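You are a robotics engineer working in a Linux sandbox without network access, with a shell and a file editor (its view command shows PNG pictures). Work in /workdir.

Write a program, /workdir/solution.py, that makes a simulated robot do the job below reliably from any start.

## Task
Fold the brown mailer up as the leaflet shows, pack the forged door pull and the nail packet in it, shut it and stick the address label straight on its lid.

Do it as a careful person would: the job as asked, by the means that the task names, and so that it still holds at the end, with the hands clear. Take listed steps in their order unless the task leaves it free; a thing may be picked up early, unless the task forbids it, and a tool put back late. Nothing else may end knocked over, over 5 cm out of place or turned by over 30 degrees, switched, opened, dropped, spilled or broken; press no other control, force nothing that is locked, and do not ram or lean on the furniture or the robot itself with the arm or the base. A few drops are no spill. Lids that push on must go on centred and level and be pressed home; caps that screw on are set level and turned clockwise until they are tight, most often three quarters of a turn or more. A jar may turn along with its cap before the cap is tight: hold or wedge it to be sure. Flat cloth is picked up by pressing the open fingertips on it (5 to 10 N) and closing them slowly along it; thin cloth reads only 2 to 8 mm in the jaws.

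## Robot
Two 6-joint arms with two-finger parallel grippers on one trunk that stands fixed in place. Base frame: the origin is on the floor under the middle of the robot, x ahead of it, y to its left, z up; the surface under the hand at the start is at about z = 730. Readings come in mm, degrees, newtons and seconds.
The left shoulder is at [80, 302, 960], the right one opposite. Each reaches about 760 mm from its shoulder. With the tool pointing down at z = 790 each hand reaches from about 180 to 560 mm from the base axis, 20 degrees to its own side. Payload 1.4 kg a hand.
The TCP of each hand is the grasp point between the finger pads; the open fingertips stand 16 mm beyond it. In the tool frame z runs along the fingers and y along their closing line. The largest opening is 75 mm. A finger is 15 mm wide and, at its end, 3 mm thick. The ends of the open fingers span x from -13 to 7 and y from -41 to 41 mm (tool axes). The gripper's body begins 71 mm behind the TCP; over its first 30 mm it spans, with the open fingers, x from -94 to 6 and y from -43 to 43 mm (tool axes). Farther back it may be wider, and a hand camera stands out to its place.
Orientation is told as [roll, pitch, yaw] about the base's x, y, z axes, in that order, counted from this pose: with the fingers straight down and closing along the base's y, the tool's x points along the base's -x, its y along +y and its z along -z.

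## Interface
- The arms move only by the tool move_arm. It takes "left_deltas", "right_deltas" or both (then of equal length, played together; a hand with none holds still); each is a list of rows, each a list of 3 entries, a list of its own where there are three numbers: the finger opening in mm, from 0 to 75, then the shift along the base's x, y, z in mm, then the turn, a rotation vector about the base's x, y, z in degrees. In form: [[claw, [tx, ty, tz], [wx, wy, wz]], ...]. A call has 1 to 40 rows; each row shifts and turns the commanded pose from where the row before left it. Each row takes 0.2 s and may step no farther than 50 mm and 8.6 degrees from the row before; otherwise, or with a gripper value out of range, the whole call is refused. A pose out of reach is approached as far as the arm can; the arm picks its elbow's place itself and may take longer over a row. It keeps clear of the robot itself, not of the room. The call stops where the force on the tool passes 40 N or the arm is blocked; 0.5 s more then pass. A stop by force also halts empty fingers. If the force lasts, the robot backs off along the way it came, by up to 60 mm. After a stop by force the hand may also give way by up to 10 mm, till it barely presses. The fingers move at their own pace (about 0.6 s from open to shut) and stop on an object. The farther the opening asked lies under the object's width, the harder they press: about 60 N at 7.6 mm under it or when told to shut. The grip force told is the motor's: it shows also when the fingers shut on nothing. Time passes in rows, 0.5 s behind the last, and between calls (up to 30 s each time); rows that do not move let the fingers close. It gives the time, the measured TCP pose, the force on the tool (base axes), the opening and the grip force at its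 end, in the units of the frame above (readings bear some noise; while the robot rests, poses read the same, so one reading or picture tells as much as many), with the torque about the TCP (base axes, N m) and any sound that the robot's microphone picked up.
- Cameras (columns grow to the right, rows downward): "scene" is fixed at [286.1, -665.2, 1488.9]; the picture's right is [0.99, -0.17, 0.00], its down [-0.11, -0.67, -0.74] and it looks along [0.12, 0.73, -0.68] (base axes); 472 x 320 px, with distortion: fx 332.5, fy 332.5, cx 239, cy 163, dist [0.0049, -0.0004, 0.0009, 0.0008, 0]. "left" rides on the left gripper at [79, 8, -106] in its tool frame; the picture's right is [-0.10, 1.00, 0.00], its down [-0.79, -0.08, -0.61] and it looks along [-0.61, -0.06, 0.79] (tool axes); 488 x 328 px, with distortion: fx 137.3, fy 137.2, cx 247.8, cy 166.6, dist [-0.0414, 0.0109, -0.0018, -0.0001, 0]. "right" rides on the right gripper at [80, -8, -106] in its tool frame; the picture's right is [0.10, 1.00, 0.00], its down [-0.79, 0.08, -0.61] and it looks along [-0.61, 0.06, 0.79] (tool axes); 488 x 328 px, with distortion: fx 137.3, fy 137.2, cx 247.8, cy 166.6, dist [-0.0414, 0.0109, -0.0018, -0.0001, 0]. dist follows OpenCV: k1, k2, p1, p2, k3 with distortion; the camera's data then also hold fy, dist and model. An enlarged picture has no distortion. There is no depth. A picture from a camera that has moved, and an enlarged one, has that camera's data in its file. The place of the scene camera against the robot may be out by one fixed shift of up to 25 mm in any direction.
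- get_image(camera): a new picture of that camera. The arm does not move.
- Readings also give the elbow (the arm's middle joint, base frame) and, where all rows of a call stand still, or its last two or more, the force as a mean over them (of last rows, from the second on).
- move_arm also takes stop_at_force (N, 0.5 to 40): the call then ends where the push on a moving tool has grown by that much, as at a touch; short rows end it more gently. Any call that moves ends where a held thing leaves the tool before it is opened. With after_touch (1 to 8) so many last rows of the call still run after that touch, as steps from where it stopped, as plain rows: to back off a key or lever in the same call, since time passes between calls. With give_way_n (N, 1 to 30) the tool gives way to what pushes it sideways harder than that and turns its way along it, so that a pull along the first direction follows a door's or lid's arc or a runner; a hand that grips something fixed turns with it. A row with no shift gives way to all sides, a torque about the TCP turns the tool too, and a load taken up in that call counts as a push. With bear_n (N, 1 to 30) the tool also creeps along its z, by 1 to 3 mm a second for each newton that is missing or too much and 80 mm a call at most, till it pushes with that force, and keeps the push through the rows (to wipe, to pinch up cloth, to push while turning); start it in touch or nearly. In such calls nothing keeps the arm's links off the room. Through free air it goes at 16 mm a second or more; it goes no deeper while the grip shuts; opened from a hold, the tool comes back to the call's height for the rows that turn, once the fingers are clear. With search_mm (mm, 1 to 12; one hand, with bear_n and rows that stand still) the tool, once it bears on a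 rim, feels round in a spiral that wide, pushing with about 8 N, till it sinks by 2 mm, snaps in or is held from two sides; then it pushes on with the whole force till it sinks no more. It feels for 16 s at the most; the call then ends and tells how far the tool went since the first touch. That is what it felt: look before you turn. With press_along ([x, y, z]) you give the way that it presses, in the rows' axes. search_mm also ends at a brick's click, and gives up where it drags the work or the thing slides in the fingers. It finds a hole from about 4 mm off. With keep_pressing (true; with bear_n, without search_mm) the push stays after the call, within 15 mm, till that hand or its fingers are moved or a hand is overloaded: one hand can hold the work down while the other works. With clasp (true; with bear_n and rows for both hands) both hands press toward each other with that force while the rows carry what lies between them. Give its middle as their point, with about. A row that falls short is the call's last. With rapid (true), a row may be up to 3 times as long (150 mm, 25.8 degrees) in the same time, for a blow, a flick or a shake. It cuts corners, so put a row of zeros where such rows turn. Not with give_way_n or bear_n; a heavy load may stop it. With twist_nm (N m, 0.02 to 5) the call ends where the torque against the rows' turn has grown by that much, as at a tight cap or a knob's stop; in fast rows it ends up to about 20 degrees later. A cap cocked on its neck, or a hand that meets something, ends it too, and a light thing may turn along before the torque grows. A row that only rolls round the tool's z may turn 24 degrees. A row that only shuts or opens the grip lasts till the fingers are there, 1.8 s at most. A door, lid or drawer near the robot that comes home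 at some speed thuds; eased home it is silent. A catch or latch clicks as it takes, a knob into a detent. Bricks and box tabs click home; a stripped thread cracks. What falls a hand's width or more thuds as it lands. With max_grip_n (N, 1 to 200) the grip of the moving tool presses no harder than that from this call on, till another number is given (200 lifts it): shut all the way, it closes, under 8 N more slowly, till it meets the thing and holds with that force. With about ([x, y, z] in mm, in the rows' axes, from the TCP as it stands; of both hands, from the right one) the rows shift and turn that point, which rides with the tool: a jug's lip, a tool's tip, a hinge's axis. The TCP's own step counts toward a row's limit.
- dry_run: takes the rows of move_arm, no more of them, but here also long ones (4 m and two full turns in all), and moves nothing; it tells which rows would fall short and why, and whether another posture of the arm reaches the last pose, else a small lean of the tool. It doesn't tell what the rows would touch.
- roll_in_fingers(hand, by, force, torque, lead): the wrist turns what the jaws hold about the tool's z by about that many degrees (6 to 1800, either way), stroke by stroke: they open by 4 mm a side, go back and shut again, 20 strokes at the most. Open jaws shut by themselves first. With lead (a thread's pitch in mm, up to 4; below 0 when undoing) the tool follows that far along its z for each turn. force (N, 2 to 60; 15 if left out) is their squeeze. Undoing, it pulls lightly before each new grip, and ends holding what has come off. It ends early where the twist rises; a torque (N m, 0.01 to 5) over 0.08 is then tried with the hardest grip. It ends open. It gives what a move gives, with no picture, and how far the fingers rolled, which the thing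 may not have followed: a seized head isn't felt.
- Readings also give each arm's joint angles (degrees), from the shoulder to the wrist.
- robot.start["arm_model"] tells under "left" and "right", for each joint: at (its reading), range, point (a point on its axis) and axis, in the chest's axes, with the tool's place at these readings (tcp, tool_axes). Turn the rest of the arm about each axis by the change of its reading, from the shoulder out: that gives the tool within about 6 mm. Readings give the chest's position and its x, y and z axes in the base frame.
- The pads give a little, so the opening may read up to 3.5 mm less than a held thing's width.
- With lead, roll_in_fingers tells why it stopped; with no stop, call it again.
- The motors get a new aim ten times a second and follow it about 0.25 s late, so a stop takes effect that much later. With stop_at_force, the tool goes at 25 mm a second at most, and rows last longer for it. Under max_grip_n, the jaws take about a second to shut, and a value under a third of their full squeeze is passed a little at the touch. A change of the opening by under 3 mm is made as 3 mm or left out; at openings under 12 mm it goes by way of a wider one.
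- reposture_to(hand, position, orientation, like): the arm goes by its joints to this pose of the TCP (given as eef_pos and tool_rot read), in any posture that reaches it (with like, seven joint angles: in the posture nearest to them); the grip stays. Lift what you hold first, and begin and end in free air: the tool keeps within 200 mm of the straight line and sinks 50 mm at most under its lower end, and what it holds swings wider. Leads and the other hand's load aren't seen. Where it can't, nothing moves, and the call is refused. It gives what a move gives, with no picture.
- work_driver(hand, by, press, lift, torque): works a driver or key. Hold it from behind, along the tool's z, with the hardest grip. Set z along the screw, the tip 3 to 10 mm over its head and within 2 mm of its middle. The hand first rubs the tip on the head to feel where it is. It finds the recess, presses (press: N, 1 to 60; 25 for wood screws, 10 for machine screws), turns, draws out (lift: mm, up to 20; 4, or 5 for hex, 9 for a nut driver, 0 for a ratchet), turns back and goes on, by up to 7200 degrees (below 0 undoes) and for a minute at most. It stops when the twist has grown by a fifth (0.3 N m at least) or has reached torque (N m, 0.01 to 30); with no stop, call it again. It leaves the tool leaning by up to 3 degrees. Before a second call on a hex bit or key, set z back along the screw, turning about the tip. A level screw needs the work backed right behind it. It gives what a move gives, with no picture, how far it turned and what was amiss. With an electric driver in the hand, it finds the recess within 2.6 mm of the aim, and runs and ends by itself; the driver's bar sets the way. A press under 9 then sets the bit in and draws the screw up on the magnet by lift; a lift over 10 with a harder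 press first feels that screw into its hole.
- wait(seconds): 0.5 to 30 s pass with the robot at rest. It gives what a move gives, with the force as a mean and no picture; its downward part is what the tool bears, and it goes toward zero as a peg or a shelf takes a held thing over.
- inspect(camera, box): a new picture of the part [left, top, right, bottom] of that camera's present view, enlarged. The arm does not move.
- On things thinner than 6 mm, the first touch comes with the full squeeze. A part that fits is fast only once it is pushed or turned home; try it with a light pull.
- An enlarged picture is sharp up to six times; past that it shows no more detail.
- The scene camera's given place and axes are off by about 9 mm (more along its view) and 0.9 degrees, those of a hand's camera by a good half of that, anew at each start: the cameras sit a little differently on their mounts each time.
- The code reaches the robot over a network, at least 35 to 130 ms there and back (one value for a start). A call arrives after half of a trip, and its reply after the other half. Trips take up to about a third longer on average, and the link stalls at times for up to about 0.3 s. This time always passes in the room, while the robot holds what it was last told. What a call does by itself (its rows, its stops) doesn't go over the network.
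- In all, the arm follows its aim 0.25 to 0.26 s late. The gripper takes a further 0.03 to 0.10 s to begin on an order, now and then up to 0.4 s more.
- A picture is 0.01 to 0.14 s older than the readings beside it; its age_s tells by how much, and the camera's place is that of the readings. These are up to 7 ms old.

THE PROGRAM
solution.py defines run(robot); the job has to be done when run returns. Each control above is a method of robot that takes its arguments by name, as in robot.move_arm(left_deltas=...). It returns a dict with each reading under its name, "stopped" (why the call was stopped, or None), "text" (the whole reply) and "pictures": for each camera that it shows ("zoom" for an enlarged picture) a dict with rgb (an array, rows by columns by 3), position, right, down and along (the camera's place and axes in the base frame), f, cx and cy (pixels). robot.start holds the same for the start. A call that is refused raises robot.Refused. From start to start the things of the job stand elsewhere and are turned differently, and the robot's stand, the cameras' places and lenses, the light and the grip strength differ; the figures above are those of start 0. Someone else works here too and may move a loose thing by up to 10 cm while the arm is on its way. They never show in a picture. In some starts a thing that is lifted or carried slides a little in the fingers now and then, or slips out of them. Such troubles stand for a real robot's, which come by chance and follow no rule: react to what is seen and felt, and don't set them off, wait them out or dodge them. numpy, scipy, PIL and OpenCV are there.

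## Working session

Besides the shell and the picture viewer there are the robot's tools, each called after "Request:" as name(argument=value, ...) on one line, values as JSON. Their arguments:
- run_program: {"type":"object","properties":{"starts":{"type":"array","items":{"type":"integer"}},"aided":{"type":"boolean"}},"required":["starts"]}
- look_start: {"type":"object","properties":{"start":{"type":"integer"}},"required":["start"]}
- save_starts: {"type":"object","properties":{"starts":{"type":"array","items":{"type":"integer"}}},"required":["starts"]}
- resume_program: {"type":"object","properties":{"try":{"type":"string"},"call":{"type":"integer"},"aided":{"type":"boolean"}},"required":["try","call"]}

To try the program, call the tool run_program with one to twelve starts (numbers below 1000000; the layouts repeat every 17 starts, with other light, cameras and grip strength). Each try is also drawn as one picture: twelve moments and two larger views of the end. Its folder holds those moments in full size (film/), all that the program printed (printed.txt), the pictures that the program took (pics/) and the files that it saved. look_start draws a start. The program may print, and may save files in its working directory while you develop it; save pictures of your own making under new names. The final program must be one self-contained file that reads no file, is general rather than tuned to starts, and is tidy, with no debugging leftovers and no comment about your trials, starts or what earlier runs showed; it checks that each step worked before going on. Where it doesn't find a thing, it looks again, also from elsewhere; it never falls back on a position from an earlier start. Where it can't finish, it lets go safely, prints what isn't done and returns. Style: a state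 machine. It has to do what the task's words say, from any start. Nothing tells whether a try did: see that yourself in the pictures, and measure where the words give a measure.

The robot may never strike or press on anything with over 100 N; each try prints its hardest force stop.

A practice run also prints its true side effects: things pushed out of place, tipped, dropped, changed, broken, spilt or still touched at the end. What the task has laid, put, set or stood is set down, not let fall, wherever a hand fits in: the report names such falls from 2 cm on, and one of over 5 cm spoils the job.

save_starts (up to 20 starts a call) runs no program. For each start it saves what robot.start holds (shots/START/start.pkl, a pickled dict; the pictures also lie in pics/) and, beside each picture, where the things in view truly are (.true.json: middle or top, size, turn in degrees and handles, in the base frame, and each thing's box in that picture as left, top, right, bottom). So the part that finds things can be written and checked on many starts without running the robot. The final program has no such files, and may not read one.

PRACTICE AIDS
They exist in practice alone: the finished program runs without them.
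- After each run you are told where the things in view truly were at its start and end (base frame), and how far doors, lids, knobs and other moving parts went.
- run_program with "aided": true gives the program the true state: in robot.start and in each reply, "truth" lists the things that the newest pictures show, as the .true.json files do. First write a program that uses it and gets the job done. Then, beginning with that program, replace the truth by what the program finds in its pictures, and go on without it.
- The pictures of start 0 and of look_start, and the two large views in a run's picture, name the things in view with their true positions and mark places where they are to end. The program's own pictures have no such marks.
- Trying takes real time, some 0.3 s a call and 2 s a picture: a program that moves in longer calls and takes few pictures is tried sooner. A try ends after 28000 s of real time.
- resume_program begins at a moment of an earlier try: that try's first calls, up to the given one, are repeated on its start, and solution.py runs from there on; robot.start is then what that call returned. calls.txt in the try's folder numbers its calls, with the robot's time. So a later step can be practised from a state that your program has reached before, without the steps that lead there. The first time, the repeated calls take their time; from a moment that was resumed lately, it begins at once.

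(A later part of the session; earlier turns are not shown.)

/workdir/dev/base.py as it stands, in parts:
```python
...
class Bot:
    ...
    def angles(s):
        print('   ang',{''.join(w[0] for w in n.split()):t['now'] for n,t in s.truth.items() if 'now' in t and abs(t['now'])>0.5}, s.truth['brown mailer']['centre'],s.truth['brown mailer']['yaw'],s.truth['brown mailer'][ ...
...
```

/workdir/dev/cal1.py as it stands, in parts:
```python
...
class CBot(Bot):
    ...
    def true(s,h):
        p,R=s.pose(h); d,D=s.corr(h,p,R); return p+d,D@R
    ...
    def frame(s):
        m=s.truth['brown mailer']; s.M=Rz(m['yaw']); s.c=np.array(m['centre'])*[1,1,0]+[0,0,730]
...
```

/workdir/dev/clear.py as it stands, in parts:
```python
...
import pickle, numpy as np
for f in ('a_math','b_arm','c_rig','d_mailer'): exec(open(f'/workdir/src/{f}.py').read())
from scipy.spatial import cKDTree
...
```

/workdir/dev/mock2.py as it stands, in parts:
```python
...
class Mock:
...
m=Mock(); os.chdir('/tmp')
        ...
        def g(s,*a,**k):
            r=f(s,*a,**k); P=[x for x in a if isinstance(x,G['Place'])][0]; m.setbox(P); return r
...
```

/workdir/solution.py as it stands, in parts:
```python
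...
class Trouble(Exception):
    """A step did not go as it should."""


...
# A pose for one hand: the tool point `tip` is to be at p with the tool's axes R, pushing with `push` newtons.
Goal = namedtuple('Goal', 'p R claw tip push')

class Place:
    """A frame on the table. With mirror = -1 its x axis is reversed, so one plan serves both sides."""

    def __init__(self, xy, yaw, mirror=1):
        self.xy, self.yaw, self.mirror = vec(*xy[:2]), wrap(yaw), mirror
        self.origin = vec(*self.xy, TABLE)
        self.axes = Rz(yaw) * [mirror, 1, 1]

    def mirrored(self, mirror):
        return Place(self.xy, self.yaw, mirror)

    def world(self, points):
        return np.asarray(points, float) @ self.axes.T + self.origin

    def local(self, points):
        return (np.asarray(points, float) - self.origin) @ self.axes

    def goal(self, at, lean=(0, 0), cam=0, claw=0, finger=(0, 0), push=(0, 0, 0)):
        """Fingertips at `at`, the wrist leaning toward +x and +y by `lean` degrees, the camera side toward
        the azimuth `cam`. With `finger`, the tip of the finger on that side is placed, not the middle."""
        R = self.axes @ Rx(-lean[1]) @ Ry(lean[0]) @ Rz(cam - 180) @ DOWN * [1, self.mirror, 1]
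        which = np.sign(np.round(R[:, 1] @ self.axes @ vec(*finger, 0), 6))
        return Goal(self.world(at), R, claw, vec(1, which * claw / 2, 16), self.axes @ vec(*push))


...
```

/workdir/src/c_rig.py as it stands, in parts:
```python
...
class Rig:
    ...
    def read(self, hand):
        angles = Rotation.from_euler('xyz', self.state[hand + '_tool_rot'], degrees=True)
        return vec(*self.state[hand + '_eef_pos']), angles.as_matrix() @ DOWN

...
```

View /workdir/v/m.png

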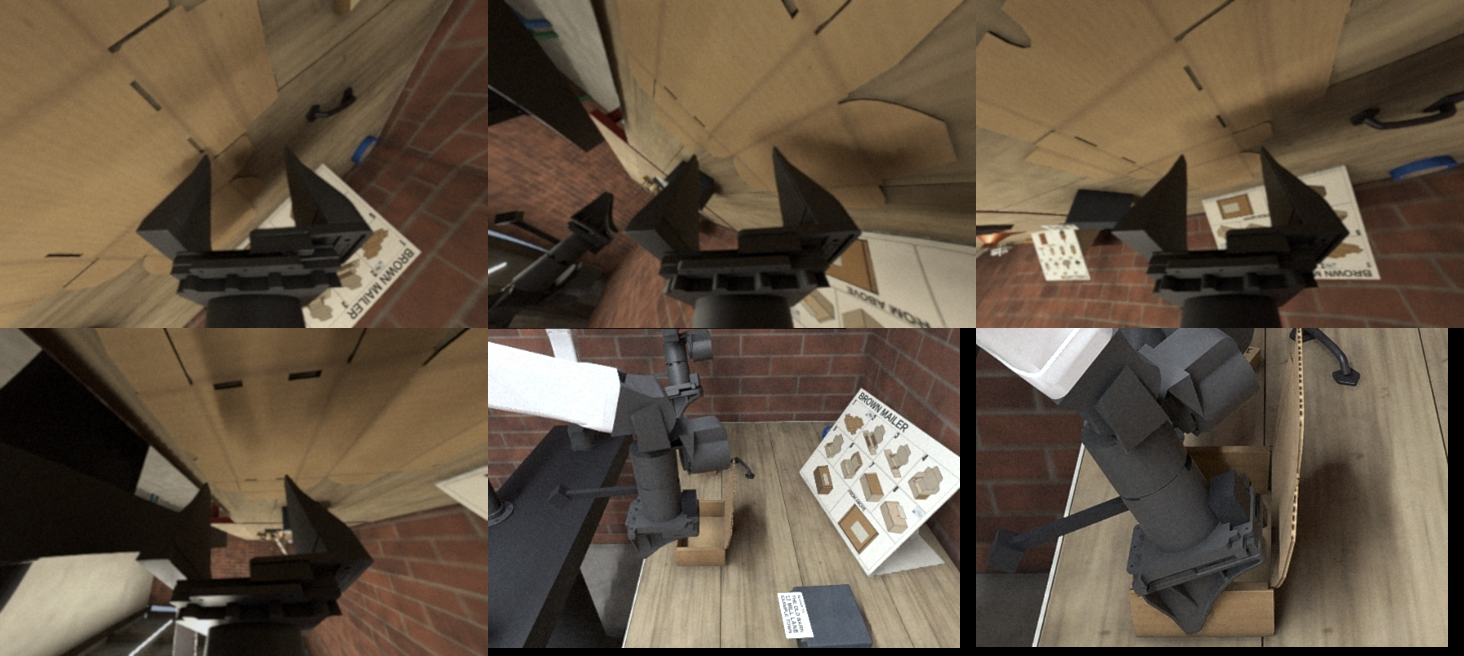

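```bash
cd /workdir; mkdir -p old; cp src/*.py old/; cp dev/h.py old/h.py; sed -i 's#/workdir/src/{f}.py#/workdir/old/{f}.py#' dev/clear.py dev/mock2.py
cat > src/a_math.py <<'E'
from collections import namedtuple

import cv2
import numpy as np
from scipy import ndimage
from scipy.spatial import cKDTree
from scipy.spatial.transform import Rotation

TABLE = 730.0
HANDS = ('left', 'right')
OTHER = {'left': 'right', 'right': 'left'}
SIDE = {'left': 1, 'right': -1}
UP = np.array([0.0, 0.0, 1.0])
DOWN = np.diag([-1.0, 1.0, -1.0])
ZERO = np.zeros(3)


class Trouble(Exception):
    """A step did not go as it should."""


def vec(*values):
    return np.array(values, float)


def norm(v):
    return np.sqrt(dot(v, v))


def dot(a, b):
    return np.einsum('...i,...i->...', a, b)


def unit(v):
    return v / np.maximum(norm(v), 1e-9)[..., None]


def apply(R, v):
    return np.einsum('...ij,...j->...i', R, v)


def inverse(R):
    return np.swapaxes(R, -1, -2)


def sin(degrees):
    return np.sin(np.radians(degrees))


def cos(degrees):
    return np.cos(np.radians(degrees))


def tan(degrees):
    return np.tan(np.radians(degrees))


def wrap(degrees):
    return (degrees + 180.0) % 360.0 - 180.0


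def azimuth(v):
    return np.degrees(np.arctan2(v[..., 1], v[..., 0]))


def grid(*axes):
    """Every combination of the values given, one to a row."""
    return np.stack(np.meshgrid(*axes, indexing='ij'), -1).reshape(-1, len(axes)).astype(float)


def span(reach, step):
    return step * np.arange(-(reach // step), reach // step + 1)


def about(axis, degrees):
    """Rotation matrices about one unit axis."""
    K = np.cross(np.eye(3), axis)
    degrees = np.asarray(degrees, float)[..., None, None]
    return np.eye(3) + sin(degrees) * K + (1 - cos(degrees)) * (K @ K)


def turn(rotvec):
    """Rotation matrices of rotation vectors in degrees."""
    rotvec = np.asarray(rotvec, float)
    return Rotation.from_rotvec(rotvec.reshape(-1, 3), degrees=True).as_matrix().reshape(*rotvec.shape, 3)


def turn_of(R):
    """Rotation vectors, in degrees, of rotation matrices."""
    return Rotation.from_matrix(R.reshape(-1, 3, 3)).as_rotvec(degrees=True).reshape(R.shape[:-1])


def Rx(degrees):
    return about((1, 0, 0), degrees)


def Ry(degrees):
    return about((0, 1, 0), degrees)


def Rz(degrees):
    return about(UP, degrees)


class Goal(namedtuple('Goal', 'p R claw tip push')):
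    """A pose for one hand: the tool point `tip` at p, with the tool's axes R, pushing with `push` newtons."""

    def shifted(self, shift):
        return self._replace(p=self.p + shift)

    def tcp(self):
        return self.p - self.R @ self.tip


class Place:
    """A frame on the table. With mirror = -1 its x axis is reversed, so one plan serves both sides."""

    def __init__(self, xy, yaw, mirror=1):
        self.xy, self.yaw, self.mirror = vec(*xy[:2]), wrap(yaw), mirror
        self.origin = vec(*self.xy, TABLE)
        self.axes = Rz(yaw) * [mirror, 1, 1]

    def world(self, points):
        return np.asarray(points, float) @ self.axes.T + self.origin

    def local(self, points):
        return (np.asarray(points, float) - self.origin) @ self.axes

    def goal(self, at, lean=(0, 0), cam=0, claw=0, finger=(0, 0), push=ZERO):
        """Fingertips at `at`, the wrist leaning toward +x and +y by `lean` degrees, the camera side toward
        the azimuth `cam`. With `finger`, the tip of the finger on that side is placed, not the middle."""
        R = self.axes @ Rx(-lean[1]) @ Ry(lean[0]) @ Rz(cam - 180) @ DOWN * [1, self.mirror, 1]
        which = np.sign(np.round(R[:, 1] @ self.axes @ vec(*finger, 0), 6))
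        return Goal(self.world(at), R, claw, vec(1, which * claw / 2, 16), self.axes @ vec(*push))

    def swung(self, goal, point, axis, degrees):
        """A goal turned about a line that is given in this frame."""
        R, pivot = about(self.axes @ vec(*axis), degrees * self.mirror), self.world(point)
        return goal._replace(p=pivot + R @ (goal.p - pivot), R=R @ goal.R, push=R @ goal.push)
E
cat > src/b_arm.py <<'E'


# ---------------------------------------------------------------- arms

JOINTS = [0, 1, 3, 4, 5, 6]
JOINT_STIFFNESS = vec(250, 300, 300, 30, 25, 9)     # of the motors, N m per radian
FLEX = vec(0.05, 0.05, 0.15, 0.35, 0.35, 0.35)      # behind the encoders, degrees per N m
# An arm's errors: joint offsets, sag under its weight, play, and the shift and turn of its root and its camera.
OFFSET, SAG, PLAY, ROOT, MOUNT = (slice(first, first + 6) for first in range(0, 30, 6))
USUAL_ERRORS = np.r_[np.zeros(6), 0, 0.05, 0.16, 0.32, 0.12, 0.1, 0, 0, 0, 0.1, 0.08, 0.6, np.zeros(12)]
ERROR_SPREAD = np.r_[[2.5] * 6, 0.01, 0.05, 0.1, 0.15, 0.15, 0.2, 0.01, 0.01, 0.01, 0.1, 0.1, 0.5,
                     5, 5, 3, 0.1, 0.1, 0.4, 6, 6, 6, 0.6, 0.6, 0.6]
# Balls that cover the gripper: centre in the tool frame, radius, and the side to which they open.
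GRIPPER = vec(*[(*ball, side) for side in (1, -1) for ball in (
    (1, 0, 12, 5), (-5, 0, -6, 12), (-15, 0, -28, 20), (-30, 0, -52, 24), (-70, 0, -56, 18))],
    *[(x, y, -84, 15, 0) for x in (-8, -44, -80) for y in (29, -29)],
    (-43, 0, -115, 32, 0), (35, 0, -125, 10, 0), (86, 0, -122, 19, 0))
RADII = np.r_[GRIPPER[:, 3], 34, 33, 50, 33, 26]


class Arm:
    """Kinematics of one arm, and the map between its readings and where it truly is. All of it takes batches."""

    def __init__(self, start, hand):
        model = start['arm_model'][hand]
        chest, origin = np.array(start['chest axes']).T, np.array(start['chest position'])
        self.q0 = np.array(model['at'])[JOINTS]
        self.range = np.array(model['range'])[JOINTS]
        self.points = np.array(model['point'])[JOINTS] @ chest.T + origin
        self.axes = unit(np.array(model['axis'])[JOINTS] @ chest.T)
        self.p0 = chest @ model['tcp'] + origin
        self.R0 = turn(turn_of(chest @ np.array(model['tool_axes']).T))
        P, A = self.points, self.axes
        wrist = P[4] + A[4] * ((P[5] - P[4]) @ A[4])
        self.shoulder = P[0]
        self.lengths = norm((P[1] - P[0])[:2]), norm(P[2] - P[1]), norm(P[3] - P[2]), norm(wrist - P[3])
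        self.wrist = self.R0.T @ (wrist - self.p0)
        self.zero = np.zeros(6)
        self.zero = self.q0 - self.solve(self.p0, self.R0)[0]
        self.errors = USUAL_ERRORS.copy()

    def forward(self, q):
        """TCP, tool axes, joint axes and points on them."""
        R, t, axes, points = np.broadcast_to(np.eye(3), (*q.shape[:-1], 3, 3)), ZERO, [], []
        for k, (axis, point) in enumerate(zip(self.axes, self.points)):
            axes.append(R @ axis)
            points.append(R @ point + t)
            R = R @ about(axis, q[..., k] - self.q0[k])
            t = points[-1] - R @ point
        return R @ self.p0 + t, R @ self.R0, np.stack(axes, -2), np.stack(points, -2)

    def solve(self, p, R):
        """Joint angles, and the room that is left to the nearest limit in about degrees."""
        r0, l1, l2, l3 = self.lengths
        sense = np.sign(self.axes[0, 2])
        wrist = p + R @ self.wrist
        out = unit((wrist - self.shoulder) * [1, 1, 0])
        z = R[..., 2]
        side = np.arcsin(np.clip(dot(z, np.cross(UP, out)), -1, 1))
        pitch = np.arctan2(dot(z, out), z[..., 2]) % (2 * np.pi)
        s, c = np.sin(pitch)[..., None], np.cos(pitch)[..., None]
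        across = s * UP - c * out
        reach = wrist - l3 * (s * out + c * UP) - vec(*self.shoulder[:2], self.points[1, 2]) - r0 * out
        length = np.minimum(norm(reach), l1 + l2 - 1e-6)
        bend = np.arccos(np.clip((length ** 2 - l1 ** 2 - l2 ** 2) / (2 * l1 * l2), -1, 1))
        lift = np.arctan2(dot(reach, out), reach[..., 2]) - np.arcsin(np.minimum(l2 * np.sin(bend) / length, 1))
        roll = np.arctan2(dot(R[..., 1], across), -dot(R[..., 0], across))
        q = self.zero + np.degrees(np.stack([sense * np.radians(azimuth(out)), lift, bend, pitch - lift - bend,
                                             -sense * side, sense * roll], -1))
        return q, np.minimum(self.room(q), 0.7 * (l1 + l2 - norm(reach)))

    def room(self, q):
        return np.minimum(q - self.range[:, 0], self.range[:, 1] - q).min(-1)

    def cover(self, q, claw):
        """Centres of the balls that cover the gripper, the wrist and the forearm's end."""
        p, R, _, P = self.forward(q)
        wrist, knuckle = p + R @ self.wrist, P[..., 3, :]
        back = unit(P[..., 2, :] - knuckle)
        links = [wrist, wrist + 70 * unit(P[..., 4, :] - wrist), *[knuckle + k * back for k in (-9, 70, 130)]]
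        gripper = GRIPPER[:, :3] + GRIPPER[:, 4:] * vec(0, claw / 2, 0)
        return np.concatenate([p[..., None, :] + gripper @ inverse(R), np.stack(links, -2)], -2)

    def torques(self, q, load=ZERO):
        """Joint torques from the arm's weight and from a load at the TCP."""
        p, R, A, P = self.forward(q)
        masses = [(1, 1.3, P[..., 1:3, :].mean(-2)), (2, 1.0, P[..., 2:4, :].mean(-2)), (3, 0.45, P[..., 4, :]),
                  (4, 0.4, P[..., 5, :]), (5, 0.6, p + R @ vec(-43, 0, -90))]
        weight = sum(dot(A, np.cross(centre[..., None, :] - P, -9.81e-3 * mass * UP)) * (np.arange(6) <= link)
                     for link, mass, centre in masses)
        return weight, dot(A, np.cross(p[..., None, :] - P, load / 1000))

    def bent(self, q, errors, load=ZERO):
        """The true joint angles at these readings."""
        weight, extra = self.torques(q, load)
        return (q + errors[..., OFFSET] + errors[..., SAG] * weight + FLEX * extra
                + errors[..., PLAY] * np.tanh((weight + extra) / 0.03))

    def truly(self, q, errors, load=ZERO):
        """Where the tool truly is at these readings."""
        p, R = self.forward(self.bent(q, errors, load))[:2]
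        swing, middle = turn(errors[..., ROOT][..., 3:]), vec(380, 0, TABLE)
        return apply(swing, p - middle) + middle + errors[..., ROOT][..., :3], swing @ R

    def reading(self, goal):
        """The pose to command for a goal."""
        p, R = goal.tcp(), goal.R
        for _ in range(4):
            q, room = self.solve(p, R)
            if room < -15:
                raise Trouble('a pose is out of reach')
            ideal = self.forward(q)[0]
            got, axes = self.truly(q, self.errors)
            p, R = goal.tcp() + ideal - got, goal.R @ axes.T @ R
        _, _, A, P = self.forward(q)
        give = np.degrees(dot(A, np.cross(p + R @ goal.tip - P, goal.push / 1000)) / JOINT_STIFFNESS)
        return p + np.radians(give) @ np.cross(A, p - P), turn(give @ A) @ R
E
cat > src/d_mailer.py <<'E'


# ---------------------------------------------------------------- the mailer

def both(*half):
    return vec(*half, *[(-x, y) for x, y in half[::-1]])


# In its own frame the blank lies flat, x along the long walls and y toward the lid. For each panel: the one
# that it hangs on, the way it points, how far out its hinge lies, and its outline.
Panel = namedtuple('Panel', 'parent way hinge outline')
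CARD = 2.6
EAR = vec((85, 57.3), (131, 57.3), (134.7, 61), (134.7, 87), (110.5, 100.7), (85, 103))
PANELS = {
    'base': Panel(None, ZERO, 0, both((88.2, -54), (88.2, 54))),
    'front': Panel('base', vec(0, -1, 0), 54, both((0.1, -94.3), (7.6, -97.4), (10.7, -105), (85, -105), (85, -54))),
    'back': Panel('base', vec(0, 1, 0), 54, both((85, 54), (85, 105))),
    'lid': Panel('back', vec(0, 1, 0), 105, both((77.3, 105), (77.3, 209.5))),
    'tuck': Panel('lid', vec(0, 1, 0), 209.5,
                  both((72.5, 209.5), (72.5, 233), (71, 241), (66.6, 247.4), (60, 251.8), (52.5, 253.3)))}
PANELS.update({
    name + mark: Panel(parent.replace('*', mark), vec(sign, 0, 0), hinge, vec(*outline) * [sign, 1])
    for sign, mark in ((1, '+'), (-1, '-')) for name, parent, hinge, outline in (
        ('front ear', 'front', 85, EAR * [1, -1]), ('back ear', 'back', 85, EAR),
        ('wing', 'lid', 77.3, [(77.3, 107.3), (85, 109), (97.5, 118), (108, 132), (118.7, 151), (118.7, 187.5),
                               (77.3, 201.5)]),
        ('outer', 'base', 88.2, [(88.2, -55.3), (139.4, -55.3), (139.4, 55.3), (88.2, 55.3)]),
        ('top', 'outer*', 139.4, [(139.4, -51.3), (146, -51), (146, 51), (139.4, 51.3)]),
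        ('inner', 'top*', 146, [(146, -51), (195, -48), (195, 48), (146, 51)]))})
NAMES = list(PANELS)
# A shape is the mailer's x, y and yaw, and then the angle of each hinge.
AT = {name: index for index, name in enumerate(['x', 'y', 'yaw', *NAMES[1:]])}


def shape_of(**values):
    return vec(*[values.get(name, 0) for name in AT])


def frames(shape):
    """Axes and origins of all panels: they take points of the flat blank, z from the card's middle, into the room."""
    R = [Rz(shape[..., 2])]
    t = [shape[..., :3] * [1, 1, 0] + (TABLE + CARD / 2) * UP]
    for name in NAMES[1:]:
        parent, way, hinge, _ = PANELS[name]
        k = NAMES.index(parent)
        R.append(R[k] @ about(np.cross(way, UP), shape[..., AT[name]]))
        t.append(t[k] + (R[k] - R[-1]) @ (hinge * way))
    return np.stack(R, -3), np.stack(t, -2)


def placed(shape, panels, points):
    R, t = frames(shape)
    return apply(R[..., panels, :, :], points) + t[..., panels, :]


def folded(panel, points, angles):
    """Where points of one panel lie in the mailer's frame at these hinge angles."""
    return placed(shape_of(**angles), NAMES.index(panel), np.asarray(points, float)) - TABLE * UP


def panel_at(points):
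    """The panel that each point of the flat blank lies on, or -1."""
    cells = np.clip(np.rint(2 * points[..., :2]).astype(int) + 600, 0, 1199)
    return PLAN[cells[..., 1], cells[..., 0]]


def plan_of_panels():
    plan = np.full((1200, 1200), -1, np.int16)
    for index, panel in enumerate(PANELS.values()):
        cv2.fillPoly(plan, [np.rint(2 * panel.outline + 600).astype(np.int32)], index)
    return plan


def rim_of_panels(step):
    """Points along the panels' edges: their panel, their place, and the way out of the panel."""
    rim = []
    for index, panel in enumerate(PANELS.values()):
        corners = np.c_[panel.outline, np.zeros(len(panel.outline))]
        for a, b in zip(corners, np.roll(corners, -1, 0)):
            count, out = int(norm(b - a) / step + 0.2), unit(np.cross(b - a, UP))
            out *= -1 if panel_at((a + b) / 2 + 1.5 * out) == index else 1
            rim += [(index, a + (b - a) * (k + 0.5) / count, out) for k in range(count)]
    return [np.array(column) for column in zip(*rim)]


PLAN = plan_of_panels()
RIM_PANEL, RIM, RIM_OUT = rim_of_panels(6)
FACE = grid(span(200, 8), span(260, 8) + 3, [0])
FACE = FACE[panel_at(FACE) >= 0]
FACE_PANEL = panel_at(FACE)
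E
cat > dev/env.py <<'E'
"""offline environment: exec this"""
import pickle, json, glob, os, sys, time
for f in sorted(glob.glob('/workdir/src/*.py')): exec(compile(open(f).read(), f, 'exec'))
from PIL import Image, ImageDraw
np.set_printoptions(precision=1, suppress=True, linewidth=200)
def start_of(n): return pickle.load(open(f'/workdir/shots/{n}/start.pkl','rb'))
def truth_of(n):
    T={}
    for c in ['scene','left','right']:
        for t in json.load(open(f'/workdir/shots/{n}/pics/000_{c}.true.json'))['things']: T[t['name']]=t
    return T
def montage(ims,cols,path='/workdir/v/m.png',scale=1):
    w=int(max(i.shape[1] for i in ims)*scale); h=int(max(i.shape[0] for i in ims)*scale); W=Image.new('RGB',(w*min(cols,len(ims)),h*((len(ims)+cols-1)//cols)))
    for k,i in enumerate(ims): W.paste(Image.fromarray(i).resize((int(i.shape[1]*scale),int(i.shape[0]*scale)),Image.LANCZOS),((k%cols)*w,(k//cols)*h))
    W.save(path)
E
mv src/c_rig.py /tmp/c_rig_old.py
cat > /tmp/q.py <<'E'
exec(open('/workdir/dev/env.py').read())
a=Arm(start_of(9),'left'); g=Place((385,50),-90,-1).goal((80,0,20),lean=(30,-10),cam=-90,push=(0,0,-10))
t=time.time(); p,R=a.reading(g); print(time.time()-t,p,g.tcp()); q=a.solve(p,R)[0]; print(a.truly(q,a.errors)[0])
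p,R=a.reading(g._replace(push=ZERO)); q=a.solve(p,R)[0]; print(a.truly(q,a.errors)[0]-g.tcp(),turn_of(a.truly(q,a.errors)[1]@g.R.T))
print(a.truly(np.tile(q,(4,1)),np.tile(a.errors,(7,1,1)))[0].shape,a.cover(np.tile(q,(4,1)),20).shape,len(RADII),len(RIM),len(FACE))
print(folded('tuck',(0,230,0),{'back':90,'lid':90,'tuck':90}), a.cover(q,0)[-5:])
O={}; exec(open('/workdir/dev/clear.py').read(),O); print(O['folded']('tuck',(0,230,0),{'back':90,'lid':90,'tuck':90}),O['ARMS']['left'].solve(p,R)[2][::-1][:5])
print(Rz(30)@[1,0,0],Rx(30)@[0,1,0])
E
python3 /tmp/q.py
```

```text
0.003309488296508789 [385.5 143.4 759.7] [383.6 138.  763.8]
[378.8 145.2 755.3]
[ 0.  0. -0.] [0. 0. 0.]
(7, 4, 3) (4, 24, 3) 24 835 1488
[  0.  -50.5  31.8] [[ 405.3  220.3  917.7]
 [ 470.1  205.4  939.6]
 [ 388.4  224.2  981.3]
 [ 338.3  235.8 1041.2]
 [ 300.2  244.5 1086.7]]
[  0. -50.  32.] [[ 470.  205.  940.]
 [ 405.  220.  918.]
 [ 388.  224.  981.]
 [ 338.  236. 1041.]
 [ 300.  245. 1087.]]
[1. 0. 0.] [0. 1. 0.]
```

```bash
cd /workdir; cat > src/c_rig.py <<'E'


# ---------------------------------------------------------------- moving

class Rig:
    """Both arms, moved by goals. `obstacles` holds the points that free moves keep clear of."""

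    def __init__(self, robot):
        self.robot, self.state = robot, robot.start
        self.arms = {h: Arm(robot.start, h) for h in HANDS}
        self.command = {h: self.read(h) for h in HANDS}
        self.claw = {h: float(np.clip(round(self.width(h)), 0, 75)) for h in HANDS}
        self.goal = {h: Goal(*self.pose(h), self.claw[h], ZERO, ZERO) for h in HANDS}
        self.obstacles = cKDTree([ZERO])
        self.clicks = 0

    def read(self, hand):
        angles = Rotation.from_euler('xyz', self.state[hand + '_tool_rot'], degrees=True)
        return vec(*self.state[hand + '_eef_pos']), angles.as_matrix() @ DOWN

    def joints(self, hand):
        return self.arms[hand].solve(*self.read(hand))[0]

    def pose(self, hand, load=ZERO):
        arm = self.arms[hand]
        return arm.truly(self.joints(hand), arm.errors, load)

    def tip(self, hand):
        p, R = self.pose(hand)
        return p + R @ self.goal[hand].tip

    def force(self, hand):
        return vec(*self.state[hand + '_wrist_force'])

    def width(self, hand):
        return self.state[hand + '_gripper_width']

    def balls(self, hand):
        arm = self.arms[hand]
        return arm.cover(arm.bent(self.joints(hand), arm.errors), self.width(hand))

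    def call(self, control, **arguments):
        self.state = getattr(self.robot, control)(**arguments)
        self.clicks += 'click' in self.state.get('heard', '')

    def play(self, paths, speed, spin, **options):
        """Plays a list of (TCP, axes, opening), as the arm reads them, for each hand named."""
        now, rows, poses = dict(self.command), {h: [] for h in paths}, {h: [] for h in paths}
        for i in range(max(map(len, paths.values()))):
            ends = {h: path[min(i, len(path) - 1)] for h, path in paths.items()}
            steps = {h: (p - now[h][0], turn_of(R @ now[h][1].T)) for h, (p, R, _) in ends.items()}
            count = int(max(max(norm(d) / speed, norm(w) / spin) for d, w in steps.values())) + 1
            for h, (d, w) in steps.items():
                rows[h] += [[float(ends[h][2]), (d / count).tolist(), (w / count).tolist()]] * count
                poses[h] += [(now[h][0] + d * t, turn(w * t) @ now[h][1]) for t in np.arange(1, count + 1) / count]
                now[h] = ends[h][:2]
        for first in range(0, len(next(iter(rows.values()))), 40):
            part = slice(first, first + 40)
            self.call('move_arm', **{h + '_deltas': rows[h][part] for h in paths}, **options)
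            for h in paths:
                self.command[h], self.claw[h] = poses[h][part][-1], rows[h][part][-1][0]
            short = [f'{key}: {self.state[key]}' for key in self.state if 'out of reach' in key]
            if self.state['stopped'] or short:
                self.command.update({h: self.read(h) for h in paths})
                raise Trouble(self.state['stopped'] or short[0])

    def move(self, paths, speed=30, spin=7, **options):
        """Plays a list of goals for each hand named; speed and spin are mm and degrees a row."""
        readings = {h: [(*self.arms[h].reading(g), g.claw) for g in path] for h, path in paths.items()}
        self.goal.update({h: path[-1] for h, path in paths.items()})
        self.play(readings, speed, spin, **options)

    def go(self, hand, *goals, **options):
        self.move({hand: list(goals)}, **options)

    def gaps(self, hand, q, claw):
        """What is left beyond the margins to the joints' limits, the things, the table, the trunk and the other arm."""
        arm, other = self.arms[hand], OTHER[hand]
        read, true = arm.cover(q, claw), arm.cover(arm.bent(q, arm.errors), claw)
        near = np.minimum(norm(true[:, :, None] - self.balls(other)),
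                          norm(read[:, :, None] - self.arms[other].cover(self.joints(other), self.width(other))))
        gaps = [self.obstacles.query(true, distance_upper_bound=120)[0].clip(0, 120) - 20, true[..., 2] - TABLE - 20,
                np.maximum(read[..., 0] - 180, read[..., 2] - 970), norm((read - arm.shoulder)[..., :2]) - 70,
                (near - RADII).min(-1) - 15]
        return np.stack([arm.room(q) - 6, *[(gap - RADII).min(-1) for gap in gaps]], -1)

    def route(self, hand, start, end, claw):
        """Joint angles between which straight moves are free. Margins are let off near a tight start or end."""
        ends = np.stack([start, end])
        least = self.gaps(hand, ends, claw) - 1.5

        def clear(q):
            away = norm(q[:, None] - ends)[..., None]
            return (self.gaps(hand, q, claw) >= np.minimum(0, (least + 0.4 * away).min(1))).all(-1)

        def free(a, b):
            return all(clear(np.linspace(a, b, int(abs(b - a).max() / step) + 2)).all() for step in (12, 1.5))

        if free(start, end):
            return [start, end]
        chance = np.random.default_rng(0)
        for spread in (1, 2):
            along = chance.uniform(-0.3, 1.3, (500, 1)).clip(0, 1)
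            vias = start + along * (end - start) + spread * chance.random((500, 1)) * chance.normal(0, 20, (500, 6))
            vias = vias[clear(vias)]
            reached = [], []
            for via in vias[np.argsort(norm(vias - start) + norm(vias - end))]:
                first, last = free(start, via), free(via, end)
                if first and last:
                    return [start, via, end]
                if first or last:
                    for other in sorted(reached[int(first)], key=lambda q: norm(q - via))[:2]:
                        if free(via, other):
                            return [start, via, other, end] if first else [start, other, via, end]
                    reached[int(last)].append(via)
        raise Trouble(f'no free way for the {hand} hand')

    def travel(self, hand, goal):
        """Goes to a goal by a way that keeps clear of everything."""
        arm = self.arms[hand]
        end, room = arm.solve(*arm.reading(goal))
        if room < 0:
            raise Trouble(f'a pose is out of the {hand} hand\'s reach')
        corners = self.route(hand, self.joints(hand), end, max(goal.claw, self.width(hand)))
        path = []
        for a, b in zip(corners, corners[1:]):
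            q = np.linspace(a, b, 120)
            p, R = arm.forward(q)[:2]
            rows = np.maximum(norm(np.diff(p, axis=0)) / 40, norm(turn_of(R[1:] @ inverse(R[:-1]))) / 7.5).cumsum()
            marks = np.searchsorted(rows, np.linspace(0, rows[-1], int(rows[-1]) + 2)[1:] - 1e-9) + 1
            path += [(p[k], R[k], goal.claw) for k in [*marks, *marks[-1:][:b is not end]]]
        self.goal[hand] = goal
        self.play({hand: path}, 49, 8.5)

    def follow(self, paths, speed=6, limit=18, every=2, again=0):
        """Plays paths against a load: after every few goals, the aim is moved by what the tips still lack."""
        bias = {h: ZERO for h in paths}
        count = max(map(len, paths.values()))
        for first in [*range(0, count, every), *[count] * again]:
            part = {h: path[first:first + every] or path[-1:] for h, path in paths.items()}
            self.move({h: [g.shifted(bias[h]) for g in goals] for h, goals in part.items()}, speed)
            for h, goals in part.items():
                total = bias[h] + 0.8 * (goals[-1].p - self.tip(h))
                bias[h] = total * min(1, limit / max(norm(total), 1e-6))

    def grip(self, hand, claw):
        self.goal[hand] = self.goal[hand]._replace(claw=claw)
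        self.claw[hand] = claw
        self.call('move_arm', **{hand + '_deltas': [[float(claw), [0, 0, 0], [0, 0, 0]]] * 2})
        return self.width(hand)

    def wait(self, seconds):
        self.call('wait', seconds=seconds)
E
cat > dev/poses.py <<'E'
exec(open('/workdir/dev/env.py').read())
st=start_of(9); H='left'; arm=Arm(st,H); rig=Rig(type('R',(),{'start':st}))
pic=st['pictures'][H]; p0,R0=rig.read(H); cp=R0.T@(np.array(pic['position'])-p0); cA=R0.T@np.array([pic[k] for k in('right','down','along')]).T
def cam(q,e):
    p,R=arm.truly(q,e); m=e[...,MOUNT]; return p+apply(R,cp+m[...,:3]), R@turn(m[...,3:])@cA
E=USUAL_ERRORS+np.vstack([np.zeros(30),np.eye(30)*.01])
rim=RIM[panel_at(RIM+1.0*RIM_OUT)<0]; out=RIM_OUT[panel_at(RIM+1.0*RIM_OUT)<0]
rng=np.random.default_rng(1)
blanks=[]
for n in range(17):
    t=truth_of(n)['brown mailer']; blanks.append(Place(t['centre'],t['yaw']))
print('middles',np.array([b.world((0,50,0))[:2] for b in blanks]).T)
def info(q,B):
    c,A=cam(q,E); Je=np.c_[c[1:]-c[0],turn_of(A[1:]@A[0].T)].T/.01; c=c[0];A=A[0]
    X=B.world(rim); T=np.cross(UP,out@B.axes.T)
    def pr(X,x):
        d=(X-c-x[:3])@(turn(x[3:])@A); return d[:,:2]/d[:,2:]*137,d[:,2]
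    uv,z=pr(X,np.zeros(6)); ok=(z>0)&(abs(uv[:,0])<235)&(uv[:,1]>-160)&(uv[:,1]<np.where(abs(uv[:,0])>130,140,np.where(abs(uv[:,0])<25,40,-5)))
    if ok.sum()<50: return np.zeros((33,33)),ok.sum()
    t=unit(pr(X+T,np.zeros(6))[0]-uv); n=np.c_[-t[:,1],t[:,0]]
    J=np.stack([dot(pr(X,np.eye(6)[k]*.01)[0]-uv,n)/.01 for k in range(6)],1)[ok]
    w=arm.torques(q)[0]; Jq=Je[:,:6]
    C=np.linalg.inv(J.T@J/1.2**2+1e-6*np.eye(6))+Jq@np.diag(vec(.05,.06,.06,.12,.12,.25+.7*(abs(w[5])<.06))**2)@Jq.T+np.diag([.3**2]*3+[.05**2]*3)
    Jb=-np.array([[1,0,0,0,0,0],[0,1,0,0,0,0],np.r_[np.cross(UP,c-B.origin)*np.pi/180,0,0,1]]).T
    JJ=np.c_[Je,Jb]; return JJ.T@np.linalg.inv(C)@JJ,ok.sum()
# working poses of the left hand
W=[]; Bm=Place((385,45),-90,-1); Bp=Place((385,45),-90,1); A=Place((385,50),-180); A2=Place((385,50),0,-1)
for g in [A.goal((0,5,2),lean=(0,-25)),A.goal((24,-80,10),lean=(0,-50)),A.goal((24,-30,30),lean=(0,-22)),A2.goal((0,260,0),lean=(0,10)),A2.goal((0,240,5),lean=(0,45)),A2.goal((0,60,40),lean=(0,50)),
  Bm.goal((120,-54,14),lean=(40,-22),cam=-120),Bm.goal((110,54,14),lean=(32,-20),cam=-150),Bm.goal((172,-15,10),lean=(55,-12),cam=-90),Bm.goal((85,-10,11),lean=(0,-22),cam=-90),Bm.goal((85,-10,11),lean=(0,-22),cam=-90),
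  Bp.goal((-40,-54,14),lean=(-25,0),cam=180),Bm.goal((99,54,112),lean=(38,0)),Bm.goal((46,54,112),lean=(40,0)),Bp.goal((0,25,13),lean=(-20,-9),cam=180)]:
    q,room=arm.solve(g.tcp(),g.R); p,R=arm.truly(q,E); x=p+R@g.tip; Jb=-np.array([[1,0,0],[0,1,0],np.cross(UP,x[0]-Bm.origin)*np.pi/180]).T
    W.append(np.c_[(x[1:]-x[0]).T/.01,Jb]); print(q.round(),round(float(room)))
W=np.array(W); P0=np.diag(1/np.r_[ERROR_SPREAD,100,100,30]**2)
def err(I): C=np.linalg.inv(I); return np.sqrt(np.einsum('wij,jk,wik->wi',W,C,W))
O=Place((0,0),0); cands=[]
rig.state=dict(rig.state); gp=O.goal((280,-330,260),cam=180); rig.state['right_eef_pos']=gp.tcp(); rig.state['right_tool_rot']=[0,0,0]
while len(cands)<500:
    spec=(rng.choice(np.arange(240,500,20)),rng.choice(np.arange(-60,340,20)),rng.choice([130,160,200,240,280]),rng.choice(np.arange(-50,45,5)),rng.choice(np.arange(-30,60,5)),rng.choice(np.arange(-180,180,15)))
    g=O.goal(spec[:3],lean=spec[3:5],cam=spec[5],claw=75); q,room=arm.solve(g.tcp(),g.R)
    if room<14 or rig.gaps(H,q[None],75).min()<8: continue
    b=arm.cover(q,75)
    if (b[:,0]+RADII-0.35*(b[:,2]-TABLE)).max()>490 or (b[:,2]-RADII).min()<TABLE+120: continue
    if info(q,blanks[15])[1]<110: continue
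    r=[info(q,blanks[k]) for k in (0,2,6,12,14)]
    if min(x[1] for x in r)>=60: cands.append((spec,q,[x[0] for x in r]))
def infos(spec):
    g=O.goal(spec[:3],lean=spec[3:5],cam=spec[5]); q,room=arm.solve(g.tcp(),g.R); r=[info(q,blanks[k]) for k in (0,2,6,12,14)]; print(spec,q.round(),room,[x[1] for x in r]); return spec,q,[x[0] for x in r]
fixed=[infos((330,200,340,0,0,180)),infos((400,300,330,-15,0,90))]
def cost(S): return np.mean([np.sqrt((err(P0+sum(c[2][k] for c in S))**2).sum(1).mean()) for k in range(5)])
S=list(fixed)
for n in range(8):
    S.append(min(cands,key=lambda c:cost(S+[c])))
    if n in(3,5,7):
        for _ in range(2):
            for i in range(2,len(S)): S[i]=min(cands,key=lambda c:cost(S[:i]+S[i+1:]+[c]))
        print(len(S),round(cost(S),2),[tuple(int(v) for v in c[0]) for c in S]); print(np.array([c[1] for c in S]).round().tolist()); print(err(P0+sum(c[2][0] for c in S)).T)
E
time python3 dev/poses.py
```

```text
middles [[490.4 368.  301.9 332.9 349.5 471.7 472.9 383.9 425.3 461.7 374.8 366.9 283.3 407.5 346.3 397.7 305.6]
 [ 81.5  24.7 -12.6  64.9  71.  114.3 -22.8  58.3 144.   60.1 -24.1  51.7  -9.4  88.1 200.6  30.4  47.7]]
[ 26.  46. 100.  22.  68.  28.] 66
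[  5.  45. 117.  12.  40.   8.] 38
[ 24.  37. 109.  25.  70.  25.] 63
[ -6.  41. 107.  33.  80.  -7.] 55
[-18.  54.  95.  48.  48. -24.] 40
[  8.  43. 111.  17.  41.  12.] 39
[  0.  32. 145. -19.  50.  30.] 30
[  2.  41. 121.  -3.  59.  63.] 54
[-11.  47. 115.  22.  34. -20.] 32
[ 31.  29. 125.   7. 101.  29.] 50
[ 31.  29. 125.   7. 101.  29.] 50
[ 33.  28. 126.  12.  69. -54.] 49
[ 12.  29. 100.  42.  53. -75.] 43
[ 18.  30.  99.  36.  52. -67.] 50
[ 36.  39. 107.  15.  79. -54.] 64
(330, 200, 340, 0, 0, 180) [ 18.  19.  57. 104.  90.  18.] -15.894482505022665 [np.int64(256), np.int64(299), np.int64(222), np.int64(283), np.int64(299)]
(400, 300, 330, -15, 0, 90) [  9.   4.  80.  81.  92. -82.] 7.05933148181542 [np.int64(240), np.int64(154), np.int64(205), np.int64(163), np.int64(239)]
6 5.47 [(330, 200, 340, 0, 0, 180), (400, 300, 330, -15, 0, 90), (260, 100, 160, 25, 55, 135), (360, 320, 160, -5, 40, -60), (400, 80, 130, -15, -20, -150), (380, -40, 160, -35, 50, -165)]
[[18.0, 19.0, 57.0, 104.0, 90.0, 18.0], [9.0, 4.0, 80.0, 81.0, 92.0, -82.0], [17.0, 24.0, 110.0, 65.0, 34.0, -52.0], [-32.0, 22.0, 113.0, 64.0, 54.0, 83.0], [38.0, 36.0, 80.0, 64.0, 115.0, 66.0], [38.0, 14.0, 136.0, -28.0, 82.0, 74.0]]
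[[3.4 3.6 3.4 3.6 3.6 3.5 3.9 3.6 3.7 3.5 3.5 3.5 3.4 3.4 3.4]
 [3.4 3.4 3.4 3.4 3.4 3.4 3.4 3.4 3.4 3.4 3.4 3.4 3.3 3.3 3.4]
 [1.  1.  0.9 0.9 1.1 1.  1.1 1.  1.  0.9 0.9 0.9 0.9 0.9 0.9]]
8 5.39 [(330, 200, 340, 0, 0, 180), (400, 300, 330, -15, 0, 90), (260, 100, 160, 25, 55, 135), (360, 240, 130, -10, 30, -90), (380, 80, 130, -5, -15, 120), (380, -40, 160, -35, 50, -165), (380, 140, 160, -45, -20, 150), (280, -40, 240, -40, 20, -165)]
[[18.0, 19.0, 57.0, 104.0, 90.0, 18.0], [9.0, 4.0, 80.0, 81.0, 92.0, -82.0], [17.0, 24.0, 110.0, 65.0, 34.0, -52.0], [-14.0, 11.0, 130.0, 36.0, 59.0, 79.0], [43.0, 45.0, 69.0, 73.0, 104.0, -17.0], [38.0, 14.0, 136.0, -28.0, 82.0, 74.0], [47.0, 11.0, 122.0, 22.0, 133.0, -1.0], [63.0, -2.0, 115.0, 31.0, 117.0, 77.0]]
[[3.4 3.5 3.4 3.5 3.5 3.4 3.7 3.5 3.5 3.4 3.4 3.4 3.4 3.4 3.4]
 [3.4 3.4 3.4 3.4 3.4 3.4 3.4 3.4 3.4 3.4 3.4 3.4 3.3 3.3 3.3]
 [1.  1.  0.9 1.  1.  1.  1.  1.  1.  0.9 0.9 0.9 0.9 0.9 1. ]]
10 5.35 [(330, 200, 340, 0, 0, 180), (400, 300, 330, -15, 0, 90), (260, 100, 160, 25, 55, 135), (360, 240, 130, -10, 30, -90), (380, 80, 130, -5, -15, 120), (380, -40, 160, -35, 50, -165), (380, 140, 160, -45, -20, 150), (280, -40, 240, -40, 20, -165), (480, 260, 160, -15, 50, 105), (320, 80, 160, 25, 50, -105)]
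[[18.0, 19.0, 57.0, 104.0, 90.0, 18.0], [9.0, 4.0, 80.0, 81.0, 92.0, -82.0], [17.0, 24.0, 110.0, 65.0, 34.0, -52.0], [-14.0, 11.0, 130.0, 36.0, 59.0, 79.0], [43.0, 45.0, 69.0, 73.0, 104.0, -17.0], [38.0, 14.0, 136.0, -28.0, 82.0, 74.0], [47.0, 11.0, 122.0, 22.0, 133.0, -1.0], [63.0, -2.0, 115.0, 31.0, 117.0, 77.0], [-10.0, 27.0, 97.0, 45.0, 39.0, -73.0], [11.0, 37.0, 101.0, 67.0, 40.0, 62.0]]
[[3.4 3.5 3.4 3.4 3.5 3.4 3.6 3.5 3.5 3.4 3.4 3.4 3.4 3.4 3.4]
 [3.4 3.3 3.4 3.4 3.4 3.3 3.4 3.3 3.4 3.4 3.4 3.4 3.3 3.3 3.3]
 [0.8 0.8 0.7 0.7 0.8 0.8 0.9 0.8 0.8 0.7 0.7 0.7 0.7 0.7 0.8]]
real	0m18.115s
user	0m18.182s
sys	0m0.060s
```

```bash
cd /workdir; sed -i 's/np.cross(UP,c-B.origin)/np.cross(UP,c-vec(385,45,730))/; s/fixed=\[.*/fixed=[infos((330,170,310,-15,0,180)),infos((400,330,290,-15,0,100))]/' dev/poses.py; python3 dev/poses.py | tail -n +18
```

```text
(330, 170, 310, -15, 0, 180) [26.  4. 82. 80. 97. 25.] 7.685941749489089 [np.int64(299), np.int64(189), np.int64(299), np.int64(186), np.int64(221)]
(400, 330, 290, -15, 0, 100) [  3.   3.  90.  72.  91. -77.] 16.25221914222304 [np.int64(197), np.int64(102), np.int64(130), np.int64(125), np.int64(228)]
6 1.86 [(330, 170, 310, -15, 0, 180), (400, 330, 290, -15, 0, 100), (420, 120, 160, -5, 55, -135), (340, 20, 160, -10, -15, 30), (460, 120, 160, -50, -20, 165), (320, 280, 160, -15, 55, 135)]
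[[26.0, 4.0, 82.0, 80.0, 97.0, 25.0], [3.0, 3.0, 90.0, 72.0, 91.0, -77.0], [2.0, 31.0, 108.0, 30.0, 36.0, 55.0], [59.0, 34.0, 82.0, 72.0, 106.0, -91.0], [40.0, 20.0, 112.0, 11.0, 131.0, 1.0], [-25.0, 9.0, 124.0, 56.0, 34.0, -67.0]]
[[1.  1.5 0.9 1.4 1.5 1.1 2.1 1.4 1.7 1.  1.  1.2 0.9 0.9 1.1]
 [0.9 0.9 0.9 1.1 1.2 0.8 0.9 0.8 1.  1.  1.  1.  0.7 0.7 0.9]
 [1.1 1.1 1.  1.  1.1 1.1 1.2 1.1 1.1 1.  1.  1.  1.  1.  1.1]]
8 1.5 [(330, 170, 310, -15, 0, 180), (400, 330, 290, -15, 0, 100), (440, 20, 160, -15, 50, 30), (380, 80, 130, -5, -15, 120), (420, -40, 130, -50, -20, -165), (360, 300, 160, -35, 45, -135), (360, 240, 130, -10, 30, -90), (260, 100, 160, 25, 55, 135)]
[[26.0, 4.0, 82.0, 80.0, 97.0, 25.0], [3.0, 3.0, 90.0, 72.0, 91.0, -77.0], [30.0, 14.0, 126.0, -3.0, 59.0, -101.0], [43.0, 45.0, 69.0, 73.0, 104.0, -17.0], [57.0, 40.0, 84.0, 35.0, 140.0, 53.0], [-32.0, 7.0, 138.0, 19.0, 37.0, 36.0], [-14.0, 11.0, 130.0, 36.0, 59.0, 79.0], [17.0, 24.0, 110.0, 65.0, 34.0, -52.0]]
[[0.7 1.1 0.6 0.9 1.  0.8 1.6 1.  1.2 0.7 0.7 0.9 0.7 0.7 0.8]
 [0.7 0.7 0.7 0.8 0.9 0.7 0.7 0.6 0.8 0.8 0.8 0.7 0.5 0.5 0.6]
 [0.8 0.9 0.8 0.8 0.9 0.9 1.  0.9 0.9 0.8 0.8 0.8 0.8 0.8 0.8]]
10 1.35 [(330, 170, 310, -15, 0, 180), (400, 330, 290, -15, 0, 100), (440, 20, 160, -15, 50, 30), (380, 80, 130, -5, -15, 120), (420, -40, 130, -50, -20, -165), (360, 300, 160, -35, 45, -135), (360, 240, 130, -10, 30, -90), (260, 100, 160, 25, 55, 135), (280, -40, 240, -40, 20, -165), (380, 60, 160, -20, 50, -120)]
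[[26.0, 4.0, 82.0, 80.0, 97.0, 25.0], [3.0, 3.0, 90.0, 72.0, 91.0, -77.0], [30.0, 14.0, 126.0, -3.0, 59.0, -101.0], [43.0, 45.0, 69.0, 73.0, 104.0, -17.0], [57.0, 40.0, 84.0, 35.0, 140.0, 53.0], [-32.0, 7.0, 138.0, 19.0, 37.0, 36.0], [-14.0, 11.0, 130.0, 36.0, 59.0, 79.0], [17.0, 24.0, 110.0, 65.0, 34.0, -52.0], [63.0, -2.0, 115.0, 31.0, 117.0, 77.0], [16.0, 11.0, 140.0, -13.0, 53.0, 99.0]]
[[0.6 0.9 0.5 0.8 0.9 0.7 1.4 0.9 1.  0.6 0.6 0.8 0.7 0.7 0.7]
 [0.7 0.7 0.7 0.8 0.9 0.6 0.7 0.6 0.7 0.8 0.8 0.6 0.5 0.4 0.5]
 [0.8 0.8 0.7 0.8 0.8 0.8 0.9 0.8 0.8 0.8 0.8 0.8 0.7 0.7 0.8]]
```

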